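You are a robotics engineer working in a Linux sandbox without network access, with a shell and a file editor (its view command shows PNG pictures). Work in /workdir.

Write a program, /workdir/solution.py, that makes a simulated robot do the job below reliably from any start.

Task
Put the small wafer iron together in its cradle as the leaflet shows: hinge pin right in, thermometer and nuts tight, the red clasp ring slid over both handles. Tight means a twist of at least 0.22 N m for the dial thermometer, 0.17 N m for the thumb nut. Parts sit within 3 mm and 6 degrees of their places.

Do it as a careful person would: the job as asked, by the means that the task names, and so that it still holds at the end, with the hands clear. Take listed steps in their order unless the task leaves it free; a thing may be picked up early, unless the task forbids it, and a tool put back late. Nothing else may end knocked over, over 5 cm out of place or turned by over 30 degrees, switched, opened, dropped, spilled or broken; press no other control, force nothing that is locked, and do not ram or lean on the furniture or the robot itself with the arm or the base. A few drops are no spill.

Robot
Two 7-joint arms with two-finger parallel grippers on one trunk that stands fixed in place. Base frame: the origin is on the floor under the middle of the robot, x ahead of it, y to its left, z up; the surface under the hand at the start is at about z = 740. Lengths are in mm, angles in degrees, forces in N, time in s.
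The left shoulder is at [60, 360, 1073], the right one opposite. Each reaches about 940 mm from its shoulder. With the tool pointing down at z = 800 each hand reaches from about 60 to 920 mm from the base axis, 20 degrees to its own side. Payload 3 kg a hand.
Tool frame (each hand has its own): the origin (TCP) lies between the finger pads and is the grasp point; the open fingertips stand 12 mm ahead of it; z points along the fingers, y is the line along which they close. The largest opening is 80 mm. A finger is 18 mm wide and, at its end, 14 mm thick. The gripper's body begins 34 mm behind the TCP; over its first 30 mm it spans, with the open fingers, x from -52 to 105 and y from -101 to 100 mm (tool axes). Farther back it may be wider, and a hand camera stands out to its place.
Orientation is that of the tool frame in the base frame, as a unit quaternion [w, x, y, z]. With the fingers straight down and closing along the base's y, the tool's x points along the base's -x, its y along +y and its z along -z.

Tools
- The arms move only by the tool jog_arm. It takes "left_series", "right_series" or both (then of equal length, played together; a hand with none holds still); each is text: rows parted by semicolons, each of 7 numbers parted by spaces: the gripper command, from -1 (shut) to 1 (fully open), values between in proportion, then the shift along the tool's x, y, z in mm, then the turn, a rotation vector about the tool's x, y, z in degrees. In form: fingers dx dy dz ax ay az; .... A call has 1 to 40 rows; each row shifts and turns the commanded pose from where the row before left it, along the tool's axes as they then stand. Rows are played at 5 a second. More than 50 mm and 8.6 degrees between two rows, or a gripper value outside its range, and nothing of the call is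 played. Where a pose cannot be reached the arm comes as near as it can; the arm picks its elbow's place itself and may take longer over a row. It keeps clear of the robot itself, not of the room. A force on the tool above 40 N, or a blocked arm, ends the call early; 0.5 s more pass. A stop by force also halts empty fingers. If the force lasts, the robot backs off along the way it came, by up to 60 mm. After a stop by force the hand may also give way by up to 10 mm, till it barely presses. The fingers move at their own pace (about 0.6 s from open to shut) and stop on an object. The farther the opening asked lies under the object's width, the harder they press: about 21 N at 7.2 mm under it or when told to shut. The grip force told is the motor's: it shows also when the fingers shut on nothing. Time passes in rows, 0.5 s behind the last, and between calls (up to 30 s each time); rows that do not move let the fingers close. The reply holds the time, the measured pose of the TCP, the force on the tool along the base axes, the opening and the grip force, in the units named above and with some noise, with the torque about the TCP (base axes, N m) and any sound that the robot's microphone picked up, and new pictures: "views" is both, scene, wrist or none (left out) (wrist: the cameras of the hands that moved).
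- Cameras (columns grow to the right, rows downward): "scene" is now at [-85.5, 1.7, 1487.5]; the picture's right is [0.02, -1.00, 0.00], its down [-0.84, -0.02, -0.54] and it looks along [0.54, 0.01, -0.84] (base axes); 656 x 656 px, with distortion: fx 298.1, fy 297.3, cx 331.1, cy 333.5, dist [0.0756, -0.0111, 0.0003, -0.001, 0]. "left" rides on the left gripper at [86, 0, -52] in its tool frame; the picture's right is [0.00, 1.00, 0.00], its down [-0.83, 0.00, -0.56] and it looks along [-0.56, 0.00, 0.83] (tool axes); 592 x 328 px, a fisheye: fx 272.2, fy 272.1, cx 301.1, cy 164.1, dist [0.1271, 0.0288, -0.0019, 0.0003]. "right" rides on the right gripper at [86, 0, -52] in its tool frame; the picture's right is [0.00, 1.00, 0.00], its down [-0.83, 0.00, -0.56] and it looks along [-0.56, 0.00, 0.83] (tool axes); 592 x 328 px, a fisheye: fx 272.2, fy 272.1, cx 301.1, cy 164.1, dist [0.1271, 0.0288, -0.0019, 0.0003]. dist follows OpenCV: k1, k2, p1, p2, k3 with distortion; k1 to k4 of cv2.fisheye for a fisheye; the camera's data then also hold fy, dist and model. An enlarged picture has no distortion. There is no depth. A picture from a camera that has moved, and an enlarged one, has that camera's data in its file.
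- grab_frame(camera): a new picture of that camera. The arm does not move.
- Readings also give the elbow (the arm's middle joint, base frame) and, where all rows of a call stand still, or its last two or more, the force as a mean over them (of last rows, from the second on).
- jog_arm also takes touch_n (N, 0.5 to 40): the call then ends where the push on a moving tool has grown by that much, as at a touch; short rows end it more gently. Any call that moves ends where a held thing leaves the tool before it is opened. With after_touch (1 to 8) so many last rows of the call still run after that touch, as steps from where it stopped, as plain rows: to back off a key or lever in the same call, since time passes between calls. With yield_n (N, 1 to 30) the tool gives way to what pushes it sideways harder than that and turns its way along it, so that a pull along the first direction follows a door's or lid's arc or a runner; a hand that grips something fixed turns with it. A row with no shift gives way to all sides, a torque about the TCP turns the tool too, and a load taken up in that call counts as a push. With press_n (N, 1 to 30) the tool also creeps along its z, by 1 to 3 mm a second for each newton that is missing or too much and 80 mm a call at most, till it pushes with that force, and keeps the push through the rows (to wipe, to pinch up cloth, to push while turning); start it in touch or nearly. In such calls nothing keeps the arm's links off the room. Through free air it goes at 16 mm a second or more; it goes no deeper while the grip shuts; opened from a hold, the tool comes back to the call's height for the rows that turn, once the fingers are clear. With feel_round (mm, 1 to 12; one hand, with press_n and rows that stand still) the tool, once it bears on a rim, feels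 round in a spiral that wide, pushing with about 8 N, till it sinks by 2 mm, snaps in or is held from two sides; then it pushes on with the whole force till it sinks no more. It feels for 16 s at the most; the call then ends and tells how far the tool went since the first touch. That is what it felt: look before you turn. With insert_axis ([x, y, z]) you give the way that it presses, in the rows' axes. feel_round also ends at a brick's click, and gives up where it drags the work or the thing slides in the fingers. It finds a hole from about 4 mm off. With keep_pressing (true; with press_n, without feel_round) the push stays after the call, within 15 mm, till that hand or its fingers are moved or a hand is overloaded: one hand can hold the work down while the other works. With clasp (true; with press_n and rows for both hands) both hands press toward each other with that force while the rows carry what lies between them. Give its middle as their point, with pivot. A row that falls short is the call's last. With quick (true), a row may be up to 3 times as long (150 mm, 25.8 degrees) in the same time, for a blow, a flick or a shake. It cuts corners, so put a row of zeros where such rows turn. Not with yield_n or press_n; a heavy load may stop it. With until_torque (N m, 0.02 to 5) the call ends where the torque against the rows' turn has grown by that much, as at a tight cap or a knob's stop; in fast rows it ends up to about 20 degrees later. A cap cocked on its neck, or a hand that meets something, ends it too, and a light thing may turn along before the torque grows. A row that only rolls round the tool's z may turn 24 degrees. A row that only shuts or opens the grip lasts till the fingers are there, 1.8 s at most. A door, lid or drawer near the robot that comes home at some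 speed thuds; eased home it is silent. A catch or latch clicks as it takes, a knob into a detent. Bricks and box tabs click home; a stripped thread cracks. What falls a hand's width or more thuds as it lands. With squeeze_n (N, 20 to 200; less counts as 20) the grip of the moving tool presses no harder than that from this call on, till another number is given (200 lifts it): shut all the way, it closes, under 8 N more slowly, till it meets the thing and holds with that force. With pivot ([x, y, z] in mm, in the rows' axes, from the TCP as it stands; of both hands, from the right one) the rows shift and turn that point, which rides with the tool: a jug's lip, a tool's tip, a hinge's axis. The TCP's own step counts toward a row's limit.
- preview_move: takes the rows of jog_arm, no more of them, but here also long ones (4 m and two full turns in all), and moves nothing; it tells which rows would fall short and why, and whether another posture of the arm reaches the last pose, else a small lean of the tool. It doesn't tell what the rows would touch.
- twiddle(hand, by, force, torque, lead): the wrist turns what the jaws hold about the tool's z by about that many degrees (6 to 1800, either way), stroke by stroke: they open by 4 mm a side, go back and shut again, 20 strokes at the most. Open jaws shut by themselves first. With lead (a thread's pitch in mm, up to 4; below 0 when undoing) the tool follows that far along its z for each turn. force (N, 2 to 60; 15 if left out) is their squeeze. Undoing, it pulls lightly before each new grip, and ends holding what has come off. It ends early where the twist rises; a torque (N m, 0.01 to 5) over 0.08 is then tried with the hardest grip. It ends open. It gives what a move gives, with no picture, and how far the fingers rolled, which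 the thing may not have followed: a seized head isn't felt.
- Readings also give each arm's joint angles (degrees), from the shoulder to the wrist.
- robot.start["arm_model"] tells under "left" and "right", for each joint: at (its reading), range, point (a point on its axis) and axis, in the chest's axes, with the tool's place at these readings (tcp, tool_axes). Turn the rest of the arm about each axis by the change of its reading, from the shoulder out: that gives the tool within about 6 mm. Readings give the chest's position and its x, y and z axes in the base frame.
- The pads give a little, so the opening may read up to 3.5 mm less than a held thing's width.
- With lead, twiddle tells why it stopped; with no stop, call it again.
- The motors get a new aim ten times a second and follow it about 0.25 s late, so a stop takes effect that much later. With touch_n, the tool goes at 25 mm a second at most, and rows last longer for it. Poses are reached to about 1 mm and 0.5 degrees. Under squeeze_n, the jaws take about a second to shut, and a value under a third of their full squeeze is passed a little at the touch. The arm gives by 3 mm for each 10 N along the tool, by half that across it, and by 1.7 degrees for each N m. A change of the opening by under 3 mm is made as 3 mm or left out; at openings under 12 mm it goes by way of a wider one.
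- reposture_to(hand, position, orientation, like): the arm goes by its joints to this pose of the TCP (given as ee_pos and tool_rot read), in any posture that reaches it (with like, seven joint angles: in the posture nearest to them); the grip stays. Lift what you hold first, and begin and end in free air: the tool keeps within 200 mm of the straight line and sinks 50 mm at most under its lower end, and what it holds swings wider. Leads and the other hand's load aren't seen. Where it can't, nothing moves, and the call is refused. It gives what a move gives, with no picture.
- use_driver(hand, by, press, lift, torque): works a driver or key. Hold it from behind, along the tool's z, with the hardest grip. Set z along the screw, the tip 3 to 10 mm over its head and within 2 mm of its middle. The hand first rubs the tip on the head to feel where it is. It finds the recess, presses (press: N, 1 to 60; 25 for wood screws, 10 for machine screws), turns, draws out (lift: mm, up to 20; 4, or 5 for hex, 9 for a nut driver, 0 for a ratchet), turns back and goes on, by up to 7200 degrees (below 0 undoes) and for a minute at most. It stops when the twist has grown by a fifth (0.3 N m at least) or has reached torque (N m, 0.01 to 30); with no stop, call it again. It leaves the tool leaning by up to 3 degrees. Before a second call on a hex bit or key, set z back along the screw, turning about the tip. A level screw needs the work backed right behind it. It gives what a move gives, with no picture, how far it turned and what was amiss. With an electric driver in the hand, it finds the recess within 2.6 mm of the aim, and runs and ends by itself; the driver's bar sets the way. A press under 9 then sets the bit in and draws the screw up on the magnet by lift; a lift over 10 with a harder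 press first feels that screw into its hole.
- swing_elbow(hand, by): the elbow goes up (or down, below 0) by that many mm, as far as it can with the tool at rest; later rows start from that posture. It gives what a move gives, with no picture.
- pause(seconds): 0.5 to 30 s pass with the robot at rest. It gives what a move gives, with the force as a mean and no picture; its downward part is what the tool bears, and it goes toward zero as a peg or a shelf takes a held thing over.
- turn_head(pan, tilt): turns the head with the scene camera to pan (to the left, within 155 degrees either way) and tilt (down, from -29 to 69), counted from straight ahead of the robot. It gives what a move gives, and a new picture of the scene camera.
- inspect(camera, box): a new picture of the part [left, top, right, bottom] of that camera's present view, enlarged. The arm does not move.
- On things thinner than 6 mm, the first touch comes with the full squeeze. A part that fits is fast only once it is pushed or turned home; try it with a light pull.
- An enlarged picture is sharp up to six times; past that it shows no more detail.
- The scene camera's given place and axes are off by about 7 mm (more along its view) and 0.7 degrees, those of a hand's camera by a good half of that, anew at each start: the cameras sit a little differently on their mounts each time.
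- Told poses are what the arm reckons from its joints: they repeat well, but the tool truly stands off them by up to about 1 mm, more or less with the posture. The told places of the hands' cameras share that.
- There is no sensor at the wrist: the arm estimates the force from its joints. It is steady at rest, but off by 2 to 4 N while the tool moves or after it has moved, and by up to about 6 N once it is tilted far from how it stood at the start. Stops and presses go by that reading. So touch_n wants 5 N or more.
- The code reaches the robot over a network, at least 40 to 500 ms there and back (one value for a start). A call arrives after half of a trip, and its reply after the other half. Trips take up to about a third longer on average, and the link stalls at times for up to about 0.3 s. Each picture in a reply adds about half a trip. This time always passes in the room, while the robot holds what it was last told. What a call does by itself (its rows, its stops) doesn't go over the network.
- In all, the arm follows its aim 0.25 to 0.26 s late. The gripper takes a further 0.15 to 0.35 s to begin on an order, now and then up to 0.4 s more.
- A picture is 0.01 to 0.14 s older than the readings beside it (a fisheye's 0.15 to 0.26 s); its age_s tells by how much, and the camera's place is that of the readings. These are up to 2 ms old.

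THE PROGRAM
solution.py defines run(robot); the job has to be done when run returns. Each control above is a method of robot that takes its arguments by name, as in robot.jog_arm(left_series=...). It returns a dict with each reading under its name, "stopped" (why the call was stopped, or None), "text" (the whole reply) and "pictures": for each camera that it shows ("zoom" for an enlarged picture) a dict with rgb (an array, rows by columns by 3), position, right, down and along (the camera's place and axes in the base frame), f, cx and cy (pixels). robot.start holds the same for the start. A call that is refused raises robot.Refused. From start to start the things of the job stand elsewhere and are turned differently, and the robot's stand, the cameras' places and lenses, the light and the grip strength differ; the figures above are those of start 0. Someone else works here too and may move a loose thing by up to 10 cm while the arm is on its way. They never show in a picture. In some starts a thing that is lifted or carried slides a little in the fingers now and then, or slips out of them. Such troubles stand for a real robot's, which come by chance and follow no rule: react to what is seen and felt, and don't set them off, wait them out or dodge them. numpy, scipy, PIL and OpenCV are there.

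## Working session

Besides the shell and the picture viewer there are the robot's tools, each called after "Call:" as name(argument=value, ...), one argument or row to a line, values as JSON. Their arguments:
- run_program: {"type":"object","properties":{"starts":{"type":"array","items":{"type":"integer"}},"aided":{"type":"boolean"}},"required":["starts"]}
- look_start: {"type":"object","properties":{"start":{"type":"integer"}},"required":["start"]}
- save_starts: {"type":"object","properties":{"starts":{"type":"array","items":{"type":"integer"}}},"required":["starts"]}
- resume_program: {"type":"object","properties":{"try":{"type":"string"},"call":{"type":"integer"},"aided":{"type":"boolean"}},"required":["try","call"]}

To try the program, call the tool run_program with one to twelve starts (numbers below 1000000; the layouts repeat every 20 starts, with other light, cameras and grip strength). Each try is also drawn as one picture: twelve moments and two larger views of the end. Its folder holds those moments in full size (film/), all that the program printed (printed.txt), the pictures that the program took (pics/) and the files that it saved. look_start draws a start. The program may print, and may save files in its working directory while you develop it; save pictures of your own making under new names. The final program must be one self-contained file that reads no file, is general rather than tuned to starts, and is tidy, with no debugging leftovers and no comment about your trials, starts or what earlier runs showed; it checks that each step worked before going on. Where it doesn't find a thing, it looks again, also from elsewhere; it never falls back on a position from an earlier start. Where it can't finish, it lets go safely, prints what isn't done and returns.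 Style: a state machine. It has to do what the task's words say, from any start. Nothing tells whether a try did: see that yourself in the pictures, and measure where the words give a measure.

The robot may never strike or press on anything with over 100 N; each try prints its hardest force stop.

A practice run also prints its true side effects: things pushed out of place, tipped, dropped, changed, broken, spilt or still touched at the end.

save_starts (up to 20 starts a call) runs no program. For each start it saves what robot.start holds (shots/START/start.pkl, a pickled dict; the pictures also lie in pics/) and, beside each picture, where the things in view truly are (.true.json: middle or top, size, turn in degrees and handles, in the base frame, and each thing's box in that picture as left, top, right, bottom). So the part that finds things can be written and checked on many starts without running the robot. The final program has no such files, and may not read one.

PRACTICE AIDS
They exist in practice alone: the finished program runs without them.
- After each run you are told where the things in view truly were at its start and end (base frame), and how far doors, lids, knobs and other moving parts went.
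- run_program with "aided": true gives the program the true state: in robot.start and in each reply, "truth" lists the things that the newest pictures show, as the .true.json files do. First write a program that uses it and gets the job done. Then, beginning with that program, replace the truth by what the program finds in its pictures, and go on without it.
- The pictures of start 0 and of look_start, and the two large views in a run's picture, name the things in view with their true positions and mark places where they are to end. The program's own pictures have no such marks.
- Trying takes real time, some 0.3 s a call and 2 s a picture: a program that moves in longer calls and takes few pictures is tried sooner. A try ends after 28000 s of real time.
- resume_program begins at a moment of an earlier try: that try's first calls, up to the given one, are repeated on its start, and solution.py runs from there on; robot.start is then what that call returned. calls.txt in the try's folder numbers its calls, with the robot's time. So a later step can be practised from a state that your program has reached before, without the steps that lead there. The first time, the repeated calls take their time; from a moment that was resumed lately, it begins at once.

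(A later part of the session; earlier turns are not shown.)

Call:
run_program(
  starts=[230,231,232,234,237,238],
  aided=true,
)

```text
start 230: the program ran to its end; ended at 942 s after 503 calls; force stops 0; side effects: none; picture: runs/055_start230/film.png
truly, at the start (base frame, mm): upper baking plate middle [519.0, 160.0, 766.0], turned -90.0 degrees; hinge pin middle [497.0, -168.0, 756.0], turned -85.0 degrees; heat cover middle [732.0, 300.0, 751.0], turned -75.0 degrees; handle grip middle [667.0, -369.0, 747.0], turned 163.0 degrees; clasp ring middle [410.0, -306.0, 747.0], turned 172.0 degrees; heat spacer middle [518.0, -92.0, 745.0], turned -112.0 degrees; heat spacer middle [572.0, -295.0, 753.0], turned 163.0 degrees; dial thermometer middle [638.0, -271.0, 752.0], turned -115.0 degrees; thumb nut middle [518.0, -274.0, 754.0], turned 62.0 degrees; thumb nut middle [532.0, -326.0, 754.0], turned -100.0 degrees; small iron lower half middle [692.0, -5.0, 779.0], turned -90.0 degrees; iron parts board middle [506.0, -233.0, 746.0], turned -85.0 degrees; burner cap middle [512.0, 535.0, 748.0], turned -90.0 degrees; pan support middle [642.0, 577.0, 775.0], turned -90.0 degrees; pan support middle [682.0, 577.0, 775.0], turned -90.0 degrees; pan support middle [722.0, 577.0, 775.0], turned -90.0 degrees
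truly, at the end (base frame, mm): upper baking plate middle [695.0, -7.0, 801.0], turned -90.0 degrees; hinge pin middle [689.0, 169.0, 784.0], turned -91.0 degrees; heat cover middle [695.0, 76.0, 799.0], turned -106.0 degrees; handle grip middle [667.0, -369.0, 747.0], turned 163.0 degrees; clasp ring middle [410.0, -306.0, 747.0], turned 172.0 degrees; heat spacer middle [695.0, -69.0, 793.0], turned -118.0 degrees; heat spacer middle [679.0, -148.0, 745.0], turned 179.0 degrees; dial thermometer middle [694.0, 75.0, 822.0], turned 69.0 degrees; thumb nut middle [518.0, -274.0, 754.0], turned 62.0 degrees; thumb nut middle [532.0, -326.0, 754.0], turned -100.0 degrees; iron parts board middle [506.0, -233.0, 746.0], turned -85.0 degrees; small iron lower half middle [692.0, -5.0, 779.0], turned -91.0 degrees; leaflet middle [928.0, -33.0, 873.0], turned -97.0 degrees; gas knob middle [471.0, 635.0, 768.0], turned -90.0 degrees; knob rest middle [477.0, 635.0, 746.0], turned -90.0 degrees; burner cup middle [567.0, 605.0, 766.0], turned -90.0 degrees
truly, parts that move: take-home box left lid wing turns from 90 (shut) to 0 (open) degrees: 0 at the start, 0 to 0 on the way, 0 at the end; take-home box left back ear turns from 90 (shut) to 0 (open) degrees: 0 at the start, 0 to 0 on the way, 0 at the end; take-home box left side turns from 90 (shut) to 0 (open) degrees: 0 at the start, 0 to 0 on the way, 0 at the end; take-home box lid turns from 90 (shut) to 0 (open) degrees: 0 at the start, 0 to 0 on the way, 0 at the end; take-home box lid flap turns from 90 (shut) to 0 (open) degrees: 0 at the start, 0 to 0 on the way, 0 at the end
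DROP heat cover [722. 179. 850.] [122] carry: the part has slipped out of its hold
  perched [743. 207. 782.]
DROP thermometer [686.  28. 878.] [187] carry: the part has slipped out of its hold
DROP spacer [696. -70. 851.] [296] carry: the part has slipped out of its hold
DROP spacer [ 681. -148.  850.] [325] carry: the part has slipped out of its hold
[350] measure: no hand can take the spacer
[373] measure: no hand can take the spacer
[391] measure: no hand can take the spacer
[414] measure: no hand can take the spacer
[437] measure: no hand can take the spacer
[460] measure: no hand can take the spacer
[480] measure: no hand can take the spacer
[503] measure: no hand can take the spacer
dev stop 503

start 231: the program ran to its end; ended at 1039 s after 534 calls; force stops 0; side effects: si spacer0 on the floor; picture: runs/055_start231/film.png
truly, at the start (base frame, mm): upper baking plate middle [524.0, -24.0, 766.0], turned 100.0 degrees; hinge pin middle [561.0, -317.0, 756.0], turned -92.0 degrees; heat cover middle [851.0, 227.0, 751.0], turned 51.0 degrees; handle grip middle [693.0, -384.0, 747.0], turned 93.0 degrees; clasp ring middle [458.0, -428.0, 747.0], turned 167.0 degrees; heat spacer middle [805.0, -155.0, 745.0], turned 174.0 degrees; heat spacer middle [792.0, -237.0, 745.0], turned 108.0 degrees; dial thermometer middle [765.0, -408.0, 752.0], turned 151.0 degrees; thumb nut middle [606.0, -420.0, 754.0], turned 35.0 degrees; thumb nut middle [556.0, -491.0, 752.0], turned 94.0 degrees; iron parts board middle [562.0, -382.0, 746.0], turned -92.0 degrees
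truly, at the end (base frame, mm): upper baking plate middle [743.0, -107.0, 801.0], turned -90.0 degrees; hinge pin middle [739.0, 69.0, 784.0], turned -91.0 degrees; heat cover middle [744.0, -24.0, 799.0], turned -13.0 degrees; handle grip middle [693.0, -384.0, 747.0], turned 93.0 degrees; clasp ring middle [458.0, -428.0, 747.0], turned 167.0 degrees; heat spacer middle [289.0, 614.0, 9.0], turned 101.0 degrees; heat spacer middle [742.0, -171.0, 793.0], turned 151.0 degrees; dial thermometer middle [744.0, -25.0, 822.0], turned 157.0 degrees; thumb nut middle [606.0, -420.0, 754.0], turned 35.0 degrees; thumb nut middle [556.0, -491.0, 752.0], turned 94.0 degrees; leaflet middle [989.0, -173.0, 873.0], turned -96.0 degrees; small iron lower half middle [742.0, -105.0, 779.0], turned -91.0 degrees; iron parts board middle [562.0, -382.0, 746.0], turned -92.0 degrees; gas knob middle [521.0, 535.0, 768.0], turned -90.0 degrees; knob rest middle [527.0, 535.0, 746.0], turned -90.0 degrees
truly, parts that move: take-home box left lid wing turns from 90 (shut) to 0 (open) degrees: 0 at the start, 0 to 0 on the way, 0 at the end; take-home box left back ear turns from 90 (shut) to 0 (open) degrees: 0 at the start, 0 to 0 on the way, 0 at the end; take-home box lid flap turns from 90 (shut) to 0 (open) degrees: 0 at the start, 0 to 0 on the way, 0 at the end; take-home box right lid wing turns from 90 (shut) to 0 (open) degrees: 0 at the start, 0 to 0 on the way, 0 at the end; take-home box lid turns from 90 (shut) to 0 (open) degrees: 0 at the start, 0 to 0 on the way, 0 at the end
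DROP heat cover [790.  90. 915.] [168] carry: the part has slipped out of its hold
  perched [801. 116. 779.]
[241] carry: the right arm did not get through: there is no free way
DROP thermometer [694. -99. 871.] [254] carry: the part has slipped out of its hold
DROP spacer [681. -47. 851.] [347] carry: the part has slipped out of its hold
DROP spacer [ 734. -225.  852.] [405] carry: the part has slipped out of its hold
[419] check: the spacer is not in its place
[442] measure: no hand can take the spacer
[461] grasp: the spacer has been moved
[480] grasp: the spacer has been moved
[496] measure: the spacer is not where it was
[507] search: the spacer is lost
[523] measure: the spacer is not where it was
[534] search: the spacer is lost
dev stop 534

start 232: the program ran to its end; ended at 2048 s after 788 calls; force stops 0; side effects: none; picture: runs/055_start232/film.png
truly, at the start (base frame, mm): upper baking plate middle [334.0, 28.0, 766.0], turned -102.0 degrees; hinge pin middle [357.0, -294.0, 756.0], turned -87.0 degrees; heat cover middle [688.0, 202.0, 751.0], turned 178.0 degrees; handle grip middle [530.0, -472.0, 747.0], turned 57.0 degrees; clasp ring middle [296.0, -549.0, 754.0], turned 128.0 degrees; heat spacer middle [411.0, -495.0, 745.0], turned 103.0 degrees; heat spacer middle [477.0, -142.0, 745.0], turned 65.0 degrees; dial thermometer middle [525.0, -345.0, 752.0], turned -134.0 degrees; thumb nut middle [367.0, -392.0, 754.0], turned -2.0 degrees; thumb nut middle [378.0, -554.0, 746.0], turned -120.0 degrees; iron parts board middle [363.0, -359.0, 746.0], turned -87.0 degrees; small iron lower half middle [542.0, -105.0, 779.0], turned -90.0 degrees; take-home box lid flap middle [452.0, -722.0, 741.0], turned to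 0.0 degrees (shut 90.0, open 0.0)
truly, at the end (base frame, mm): upper baking plate middle [541.0, -105.0, 801.0], turned -90.0 degrees; hinge pin middle [536.0, 71.0, 784.0], turned -90.0 degrees; heat cover middle [541.0, -24.0, 799.0], turned 148.0 degrees; handle grip middle [541.0, -198.0, 805.0], turned 89.0 degrees; clasp ring middle [542.0, -266.0, 778.0], turned 90.0 degrees; heat spacer middle [540.0, -228.0, 793.0], turned 102.0 degrees; heat spacer middle [541.0, -168.0, 793.0], turned -76.0 degrees; dial thermometer middle [541.0, -23.0, 822.0], turned -134.0 degrees; thumb nut middle [541.0, -228.0, 818.0], turned 7.0 degrees; thumb nut middle [541.0, -168.0, 818.0], turned -81.0 degrees; gas knob middle [321.0, 535.0, 768.0], turned -90.0 degrees; take-home box left lid wing middle [348.0, -818.0, 741.0], turned to 0.0 degrees (shut 90.0, open 0.0); take-home box lid flap middle [452.0, -722.0, 741.0], turned to 0.0 degrees (shut 90.0, open 0.0); knob rest middle [327.0, 535.0, 746.0], turned -90.0 degrees; burner cup middle [417.0, 505.0, 766.0], turned -90.0 degrees; take-home box lid middle [452.0, -820.0, 741.0], turned to 0.0 degrees (shut 90.0, open 0.0)
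truly, parts that move: take-home box lid flap turns from 90 (shut) to 0 (open) degrees: 0 at the start, 0 to 0 on the way, 0 at the end; take-home box left lid wing turns from 90 (shut) to 0 (open) degrees: 0 at the start, 0 to 0 on the way, 0 at the end; take-home box lid turns from 90 (shut) to 0 (open) degrees: 0 at the start, 0 to 0 on the way, 0 at the end; take-home box left back ear turns from 90 (shut) to 0 (open) degrees: 0 at the start, 0 to 0 on the way, 0 at the end; take-home box right lid wing turns from 90 (shut) to 0 (open) degrees: 0 at the start, 0 to 0 on the way, 0 at the end; take-home box back wall turns from 90 (shut) to 0 (open) degrees: -0 at the start, -0 to -0 on the way, -0 at the end
DROP thermometer [ 529. -272.  850.] [167] carry: the part has slipped out of its hold
  perched [ 530. -271.  800.]
DROP spacer [ 530. -168.  847.] [245] carry: the part has slipped out of its hold
[259] check: the spacer is not in its place
DROP spacer [ 540. -230.  851.] [347] carry: the part has slipped out of its hold
DROP handle grip [ 538. -258.  853.] [376] carry: the part has slipped out of its hold
DROP thumb nut [ 537. -182.  850.] [438] carry: the part has slipped out of its hold
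[452] check: the thumb nut is not in its place
  perched [ 534. -191.  823.]
DROP thumb nut [ 519. -247.  846.] [531] carry: the part has slipped out of its hold
DROP clasp ring [ 542. -285.  817.] [737] carry: the part has slipped out of its hold
The wafer iron is put together.

start 234: the program ran to its end; ended at 1012 s after 620 calls; force stops 0; side effects: none; picture: runs/055_start234/film.png
truly, at the start (base frame, mm): upper baking plate middle [413.0, 116.0, 766.0], turned 93.0 degrees; hinge pin middle [449.0, -315.0, 756.0], turned -89.0 degrees; heat cover middle [651.0, 149.0, 751.0], turned 147.0 degrees; handle grip middle [705.0, -429.0, 747.0], turned -11.0 degrees; clasp ring middle [384.0, -462.0, 762.0], turned -75.0 degrees; heat spacer middle [539.0, -160.0, 745.0], turned 102.0 degrees; heat spacer middle [528.0, -457.0, 753.0], turned -46.0 degrees; dial thermometer middle [637.0, -345.0, 752.0], turned 111.0 degrees; thumb nut middle [493.0, -368.0, 754.0], turned -76.0 degrees; thumb nut middle [473.0, -473.0, 754.0], turned -111.0 degrees; small iron lower half middle [642.0, -105.0, 779.0], turned -90.0 degrees; iron parts board middle [453.0, -380.0, 746.0], turned -89.0 degrees; leaflet middle [915.0, -112.0, 873.0], turned -85.0 degrees
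truly, at the end (base frame, mm): upper baking plate middle [646.0, -107.0, 801.0], turned -89.0 degrees; hinge pin middle [639.0, 69.0, 784.0], turned -92.0 degrees; heat cover middle [646.0, -25.0, 799.0], turned 135.0 degrees; handle grip middle [766.0, -259.0, 755.0], turned 91.0 degrees; clasp ring middle [384.0, -462.0, 762.0], turned -75.0 degrees; heat spacer middle [647.0, -170.0, 793.0], turned 107.0 degrees; heat spacer middle [647.0, -230.0, 793.0], turned -70.0 degrees; dial thermometer middle [645.0, -25.0, 822.0], turned 115.0 degrees; thumb nut middle [493.0, -368.0, 754.0], turned -76.0 degrees; thumb nut middle [473.0, -473.0, 754.0], turned -111.0 degrees; leaflet middle [915.0, -112.0, 873.0], turned -85.0 degrees; small iron lower half middle [642.0, -105.0, 779.0], turned -91.0 degrees; gas knob middle [421.0, 535.0, 768.0], turned -90.0 degrees; iron parts board middle [453.0, -380.0, 746.0], turned -89.0 degrees; knob rest middle [427.0, 535.0, 746.0], turned -90.0 degrees; burner cup middle [517.0, 505.0, 766.0], turned -90.0 degrees
truly, parts that move: take-home box left lid wing turns from 90 (shut) to 0 (open) degrees: 0 at the start, 0 to 0 on the way, 0 at the end; take-home box lid flap turns from 90 (shut) to 0 (open) degrees: 0 at the start, 0 to 0 on the way, 0 at the end; take-home box left back ear turns from 90 (shut) to 0 (open) degrees: 0 at the start, 0 to 0 on the way, 0 at the end; take-home box lid turns from 90 (shut) to 0 (open) degrees: 0 at the start, 0 to 0 on the way, 0 at the end
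DROP hinge pin [596.   4. 854.] [92] carry: the part has slipped out of its hold
[126] carry: the part has slipped out of its hold
[153] measure: the hinge pin is not where it was
[173] measure: the hinge pin is not where it was
[196] measure: the hinge pin is not where it was
DROP heat cover [659.  80. 850.] [262] carry: the part has slipped out of its hold
  perched [670.  82. 792.]
DROP thermometer [ 639. -272.  850.] [323] carry: the part has slipped out of its hold
  perched [ 640. -271.  800.]
DROP spacer [ 649. -171.  851.] [401] carry: the part has slipped out of its hold
DROP spacer [ 635. -265.  850.] [427] carry: the part has slipped out of its hold
DROP handle grip [ 662. -223.  852.] [494] carry: the part has slipped out of its hold
[516] search: the handle grip is lost
[532] measure: no hand can take the handle grip
[548] measure: no hand can take the handle grip
[562] measure: no hand can take the handle grip
[576] measure: no hand can take the handle grip
[590] measure: no hand can take the handle grip
[606] measure: no hand can take the handle grip
[620] measure: no hand can take the handle grip
dev stop 620

start 237: the program ran to its end; ended at 677 s after 412 calls; force stops 0; side effects: none; picture: runs/055_start237/film.png
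truly, at the start (base frame, mm): upper baking plate middle [415.0, 173.0, 766.0], turned -88.0 degrees; hinge pin middle [424.0, -123.0, 756.0], turned -95.0 degrees; heat cover middle [690.0, 332.0, 751.0], turned 6.0 degrees; handle grip middle [570.0, -257.0, 747.0], turned -87.0 degrees; clasp ring middle [363.0, -391.0, 754.0], turned -40.0 degrees; heat spacer middle [427.0, -91.0, 753.0], turned -2.0 degrees; heat spacer middle [470.0, -45.0, 745.0], turned -160.0 degrees; dial thermometer middle [660.0, -230.0, 752.0], turned 63.0 degrees; thumb nut middle [472.0, -201.0, 754.0], turned -68.0 degrees; thumb nut middle [469.0, -334.0, 746.0], turned -123.0 degrees; small iron lower half middle [592.0, 45.0, 779.0], turned -90.0 degrees; leaflet middle [824.0, -34.0, 873.0], turned -91.0 degrees; iron parts board middle [421.0, -188.0, 746.0], turned -95.0 degrees
truly, at the end (base frame, mm): upper baking plate middle [593.0, 42.0, 801.0], turned -91.0 degrees; hinge pin middle [588.0, 218.0, 784.0], turned 89.0 degrees; heat cover middle [594.0, 124.0, 799.0], turned -18.0 degrees; handle grip middle [570.0, -257.0, 747.0], turned -87.0 degrees; clasp ring middle [363.0, -391.0, 754.0], turned -40.0 degrees; heat spacer middle [427.0, -91.0, 753.0], turned -2.0 degrees; heat spacer middle [470.0, -45.0, 745.0], turned -160.0 degrees; dial thermometer middle [705.0, 25.0, 752.0], turned 149.0 degrees; thumb nut middle [472.0, -201.0, 754.0], turned -68.0 degrees; thumb nut middle [469.0, -334.0, 746.0], turned -123.0 degrees; leaflet middle [825.0, -34.0, 873.0], turned -92.0 degrees; small iron lower half middle [592.0, 44.0, 779.0], turned -91.0 degrees; take-home box left lid wing middle [399.0, -667.0, 741.0], turned to 0.0 degrees (shut 90.0, open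 0.0); take-home box left back ear middle [389.0, -774.0, 741.0], turned to 0.0 degrees (shut 90.0, open 0.0); iron parts board middle [421.0, -188.0, 746.0], turned -95.0 degrees; take-home box left side middle [389.0, -882.0, 741.0], turned to 0.0 degrees (shut 90.0, open 0.0)
truly, parts that move: take-home box left lid wing turns from 90 (shut) to 0 (open) degrees: 0 at the start, 0 to 0 on the way, 0 at the end; take-home box left back ear turns from 90 (shut) to 0 (open) degrees: 0 at the start, 0 to 0 on the way, 0 at the end; take-home box left side turns from 90 (shut) to 0 (open) degrees: 0 at the start, 0 to 0 on the way, 0 at the end; take-home box lid turns from 90 (shut) to 0 (open) degrees: 0 at the start, 0 to 0 on the way, 0 at the end; take-home box back wall turns from 90 (shut) to 0 (open) degrees: -0 at the start, -0 to -0 on the way, -0 at the end
DROP hinge pin [542.  74. 853.] [90] carry: the part has slipped out of its hold
DROP heat cover [647. 189. 850.] [155] carry: the part has slipped out of its hold
  perched [677. 202. 781.]
DROP thermometer [606.  41. 879.] [220] carry: the part has slipped out of its hold
[247] measure: the thermometer is not where it was
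[274] measure: the thermometer is not where it was
[290] measure: the thermometer is not where it was
[319] measure: the thermometer is not where it was
[344] measure: the thermometer is not where it was
[371] measure: the thermometer is not where it was
[387] measure: the thermometer is not where it was
[412] measure: the thermometer is not where it was
dev stop 412

start 238: the program ran to its end; ended at 943 s after 521 calls; force stops 0; side effects: none; picture: runs/055_start238/film.png
truly, at the start (base frame, mm): upper baking plate middle [470.0, 193.0, 766.0], turned -90.0 degrees; hinge pin middle [455.0, -118.0, 756.0], turned -88.0 degrees; heat cover middle [751.0, 359.0, 751.0], turned 88.0 degrees; handle grip middle [642.0, -311.0, 747.0], turned -22.0 degrees; clasp ring middle [388.0, -347.0, 754.0], turned -48.0 degrees; heat spacer middle [714.0, -11.0, 745.0], turned -10.0 degrees; heat spacer middle [370.0, 165.0, 745.0], turned 21.0 degrees; dial thermometer middle [711.0, -188.0, 752.0], turned 102.0 degrees; thumb nut middle [490.0, -187.0, 754.0], turned -88.0 degrees; thumb nut middle [509.0, -223.0, 754.0], turned -177.0 degrees; small iron lower half middle [642.0, 45.0, 779.0], turned -90.0 degrees; iron parts board middle [460.0, -183.0, 746.0], turned -88.0 degrees; leaflet middle [917.0, 41.0, 873.0], turned -86.0 degrees
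truly, at the end (base frame, mm): upper baking plate middle [642.0, 44.0, 801.0], turned -91.0 degrees; hinge pin middle [639.0, 219.0, 784.0], turned -91.0 degrees; heat cover middle [643.0, 127.0, 799.0], turned 5.0 degrees; handle grip middle [642.0, -311.0, 747.0], turned -22.0 degrees; clasp ring middle [388.0, -347.0, 754.0], turned -48.0 degrees; heat spacer middle [803.0, -126.0, 745.0], turned -103.0 degrees; heat spacer middle [370.0, 165.0, 745.0], turned 21.0 degrees; dial thermometer middle [753.0, 54.0, 759.0], turned 122.0 degrees; thumb nut middle [490.0, -187.0, 754.0], turned -88.0 degrees; thumb nut middle [509.0, -223.0, 754.0], turned -177.0 degrees; small iron lower half middle [642.0, 45.0, 779.0], turned -91.0 degrees; leaflet middle [918.0, 41.0, 873.0], turned -86.0 degrees; take-home box left lid wing middle [449.0, -667.0, 741.0], turned to 0.0 degrees (shut 90.0, open 0.0); take-home box left back ear middle [439.0, -774.0, 741.0], turned to 0.0 degrees (shut 90.0, open 0.0); take-home box left side middle [439.0, -882.0, 741.0], turned to 0.0 degrees (shut 90.0, open 0.0); iron parts board middle [460.0, -183.0, 746.0], turned -88.0 degrees
truly, parts that move: take-home box left lid wing turns from 90 (shut) to 0 (open) degrees: 0 at the start, 0 to 0 on the way, 0 at the end; take-home box left back ear turns from 90 (shut) to 0 (open) degrees: 0 at the start, 0 to 0 on the way, 0 at the end; take-home box left side turns from 90 (shut) to 0 (open) degrees: 0 at the start, 0 to 0 on the way, 0 at the end; take-home box lid turns from 90 (shut) to 0 (open) degrees: 0 at the start, 0 to 0 on the way, 0 at the end; take-home box back wall turns from 90 (shut) to 0 (open) degrees: -0 at the start, -0 to -0 on the way, -0 at the end
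[111] grasp: the heat cover has been moved
DROP heat cover [712. 171. 851.] [139] carry: the part has slipped out of its hold
  perched [750. 186. 777.]
[168] grasp: the part has slipped out of its hold
DROP thermometer [658.  66. 853.] [228] carry: the part has slipped out of its hold
[322] grasp: something is in the way of the thermometer
[360] grasp: something is in the way of the thermometer
[378] measure: no hand can take the thermometer
[419] grasp: something is in the way of the thermometer
[448] measure: no hand can take the thermometer
[471] measure: no hand can take the thermometer
[496] grasp: something is in the way of the thermometer
[521] measure: no hand can take the thermometer
dev stop 521
```

```bash
cd /workdir && ls dev dev/src; cat dev/build.sh; dev/build.sh; wc -l solution.py; awk 'length>120' solution.py | wc -l; diff <(cat dev/solution_v6.py) solution.py
```

```text
dev:
_resume.py
around.sh
ba.py
build.sh
c1.py
c12.py
c13.py
c14.py
c15.py
c2.py
c3.py
c4.py
c5.py
c6.py
c7.py
c8.py
c9.py
cal.pkl
d1.py
d2.py
d3.py
d4.py
dimfit.py
dm.py
drops.py
e1.py
e2.py
e3.py
e4.py
e40.py
e41.py
e5.py
e50.py
e51.py
e52.py
ed.py
explib.py
f1.py
f2.py
f3.py
fit0.py
g1.py
g2.py
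g3.py
g4.py
g5.py
g6.py
g7.py
g8.py
h1.py
h2.py
h3.py
h4.py
h5.py
h6.py
h7.py
h8.py
k1.py
lg.sh
log.py
lower.pkl
m10.py
m11.py
m12.py
m13.py
m5.py
m6.py
m7.py
m8.py
m9.py
mock.py
mont.py
n1.py
n2.py
n3.py
n4.py
n5.py
n6.py
off.py
ofl.py
p1.py
pv.py
r1.py
r2.py
resume.sh
s1.py
s2.py
s3.py
s4.py
s5.py
s6.py
s7.py
s8.py
s9.py
sol.py
sol_old.py
solution_v6.py
src_v1
src_v2
src_v3
src_v4
src_v5
src_v6
t1.py
t2.py
t3.py
t4.py
t5.py
t6.py
vw.py
#!/bin/bash
# usage: build.sh [extra files appended]
cd /workdir; cat src/*.py > solution.py; for f in "$@"; do echo >> solution.py; cat dev/$f >> solution.py; done
cat src/*.py > dev/sol.py
python3 -c "import ast;ast.parse(open('/workdir/solution.py').read())"
1894 solution.py
0
652a653,668
> def salience(part, view, fresh, T, shifts):
>     """For each shift of the pose T, how much of the part's edges meets a contrast where the view is fresh."""
>     index, _, normals, scale = view.outline(part.edges.at(T), inv(view.camera))
>     if len(index) == 0:
>         return np.zeros(len(shifts))
>     some = slice(0, None, len(index) // 80 + 1)
>     pixels = view.project(apply(T, part.edges.points[index[some]]) + shifts[:, None])
> 
>     def sample(image, aside):
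>         xy = pixels + aside * (normals * scale[:, None])[some]
>         return cv2.remap(image, np.float32(xy), None, cv2.INTER_LINEAR, borderMode=cv2.BORDER_REPLICATE)
> 
>     contrast = norm(sample(view.tones, 1) - sample(view.tones, -1), axis=2)
>     return (np.minimum(contrast / 0.15, 1) * sample(np.float32(fresh), 0)).mean(1)
> 
> 
931c947,948
<     """A way to take a part by two sides that lie width apart, with the tool's pose in the part's frame."""
---
>     """A way to take a part by two sides that lie width apart, with the tool's pose in the part's frame.
>     A part that is taken askew may turn square in the fingers, which then shut to the least width."""
933,934c950,951
<     def __init__(self, price, width, tool):
<         self.price, self.width, self.tool = price, width, tool
---
>     def __init__(self, price, width, tool, least=None):
>         self.price, self.width, self.tool, self.least = price, width, tool, min(width, least or width)
966a984,996
> def askew(part):
>     """The part's holds, turned about the tool's axis: they are less sure, but may get it out of a corner."""
>     ways = []
>     for hold, angle in itertools.product(HOLDS[part], (15, -15, 30, -30)):
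>         tool = hold.tool @ pose(turn=(0, 0, angle))
>         x, y, z = apply(inv(tool), part.cloud).T
>         between = y[(abs(x) < 9.5) & (z < FINGERTIP)]
>         if np.ptp(between) < hold.width + 20:
>             middle = pose((0, (between.min() + between.max()) / 2, 0))
>             ways.append(Hold(hold.price + abs(angle) / 10, np.ptp(between), tool @ middle, hold.width))
>     return sorted(ways, key=lambda hold: hold.price)
> 
> 
997,998c1027,1028
<     def __init__(self, part, T, cloud, come_from=(0, 0, 0)):
<         self.part, self.pose, self.come_from = part, T, come_from
---
>     def __init__(self, part, T, cloud, come_from=(0, 0, 0), ways=None):
>         self.part, self.pose, self.come_from, self.holds = part, T, come_from, ways or HOLDS[part]
1022c1052
<         for hold, arm in itertools.product(HOLDS[self.part], arms):
---
>         for hold, arm in itertools.product(self.holds, arms):
1032c1062
<     for hold in HOLDS[start.part]:
---
>     for hold in start.holds:
1143,1144c1173,1174
<     def site(self, thing):
<         return Site(thing.part, thing.pose, self.cloud(thing))
---
>     def site(self, thing, ways=None):
>         return Site(thing.part, thing.pose, self.cloud(thing), ways=ways)
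1185a1216,1251
>     def perches(self, step, point):
>         """How the step's part may have come to rest on the iron near point: poses, each with its shifts."""
>         part, corner = step.part, np.r_[point[:2] - 500, 0]
>         yield self.seat(step), -np.arange(step.run_up)[:, None] * self.entry(step)
>         heights = np.full((1000, 1000), TABLE)
>         hulls = [hull - corner for other, T in self.assembled() for hull in other.hulls(T)]
>         for hull in sorted(hulls, key=lambda hull: hull[:, 2].max()):
>             cv2.fillConvexPoly(heights, cv2.convexHull(np.int32(hull[:, :2])), hull[:, 2].max())
>         grid = np.array(list(itertools.product(range(-60, 61, 2), range(-60, 61, 2), [0])))
>         for rest in part.rests:
>             for T in (part.lying(way, point) for way in ways_to_lie(part, rest)):
>                 x, y, z = (apply(T, part.cloud[::len(part.cloud) // 120 + 1]) + grid[:, None] - corner).T
>                 lift = (heights[np.int32(y), np.int32(x)] - z).max(0)
>                 aloft = point[2] + lift > TABLE + 5
>                 if aloft.any():
>                     yield T, (grid + lift[:, None] * UP)[aloft]
> 
>     def note_perched(self, step, views, point):
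>         """Notes the step's part if edges that are not the iron's own show it lying on the iron near point.
>         Tells whether they do."""
>         part = step.part
>         iron = sum(other.edges.at(T) for other, T in self.assembled()) + cradle().at(self.bases[LOWER])
>         fresh = [~view.covered(iron.points[iron.visible(view.eye), None], 1.2 * view.scale_at(point)) for view in views]
> 
>         def best_of(T, shifts=np.zeros((1, 3))):
>             scores = np.mean([salience(part, view, mask, T, shifts) for view, mask in zip(views, fresh)], 0)
>             return scores.max(), shifted(T, shifts[scores.argmax()])
> 
>         guesses = sorted(itertools.starmap(best_of, self.perches(step, point)), key=lambda guess: -guess[0])
>         fits = [refine(part, views, T, [3, 3, 3, 8, 8, 8], reach, self.solids())
>                 for _, T in guesses[:6] for reach in (1.9, 4)]
>         evidence, T = max(((match * best_of(T)[0], T) for T, match in fits), key=lambda fit: fit[0])
>         if evidence > 0.35:
>             self.note(Thing(part, T, 1.0))
>         return evidence > 0.35
> 
1322c1388
<     def detours(self, rests):
---
>     def detours(self, rests, ways=None):
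1325c1391
<         part, start, cloud = self.step.part, self.bench.site(self.thing), self.bench.cloud(self.thing)
---
>         part, start, cloud = self.step.part, self.bench.site(self.thing, ways), self.bench.cloud(self.thing)
1347c1413
<         options = options or self.detours([self.thing.pose])
---
>         options = options or self.detours([self.thing.pose]) or self.detours([self.thing.pose], askew(self.step.part))
1578c1644
<         if abs(arm.width - plan.hold.width + 0.5) > 3:
---
>         if not plan.hold.least - 3.5 <= arm.width <= plan.hold.width + 2.5:
1768c1834
<             if arm.width < 0.75 * self.plan.hold.width:     # it hangs lower now, by a thinner place
---
>             if arm.width < 0.75 * self.plan.hold.least:     # it hangs lower now, by a thinner place
1786a1853
>             at_seat = at_seat or self.way_to_go(self.thing.pose)[1] < 20    # it may have dropped into place
1792c1859
<         """Looks for the part round the place where it was last."""
---
>         """Looks for the part round the place where it was last: on the iron, if that is near, and on the table."""
1795a1863,1867
>         if len(near(apply(bench.bases[LOWER], LOWER.cloud), point, 90)):
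>             aloft, distance, span = point + 50 * UP, 200 + part.radius / 2, 160 + 2 * part.radius
>             views = list(filter(None, (self.look_from(aloft, distance, turn, span) for turn in (0, 70, -70))))
>             if len(views) > 1 and bench.note_perched(self.step, views, aloft):
>                 return self.choosels: cannot access 'dev/src': No such file or directory
```

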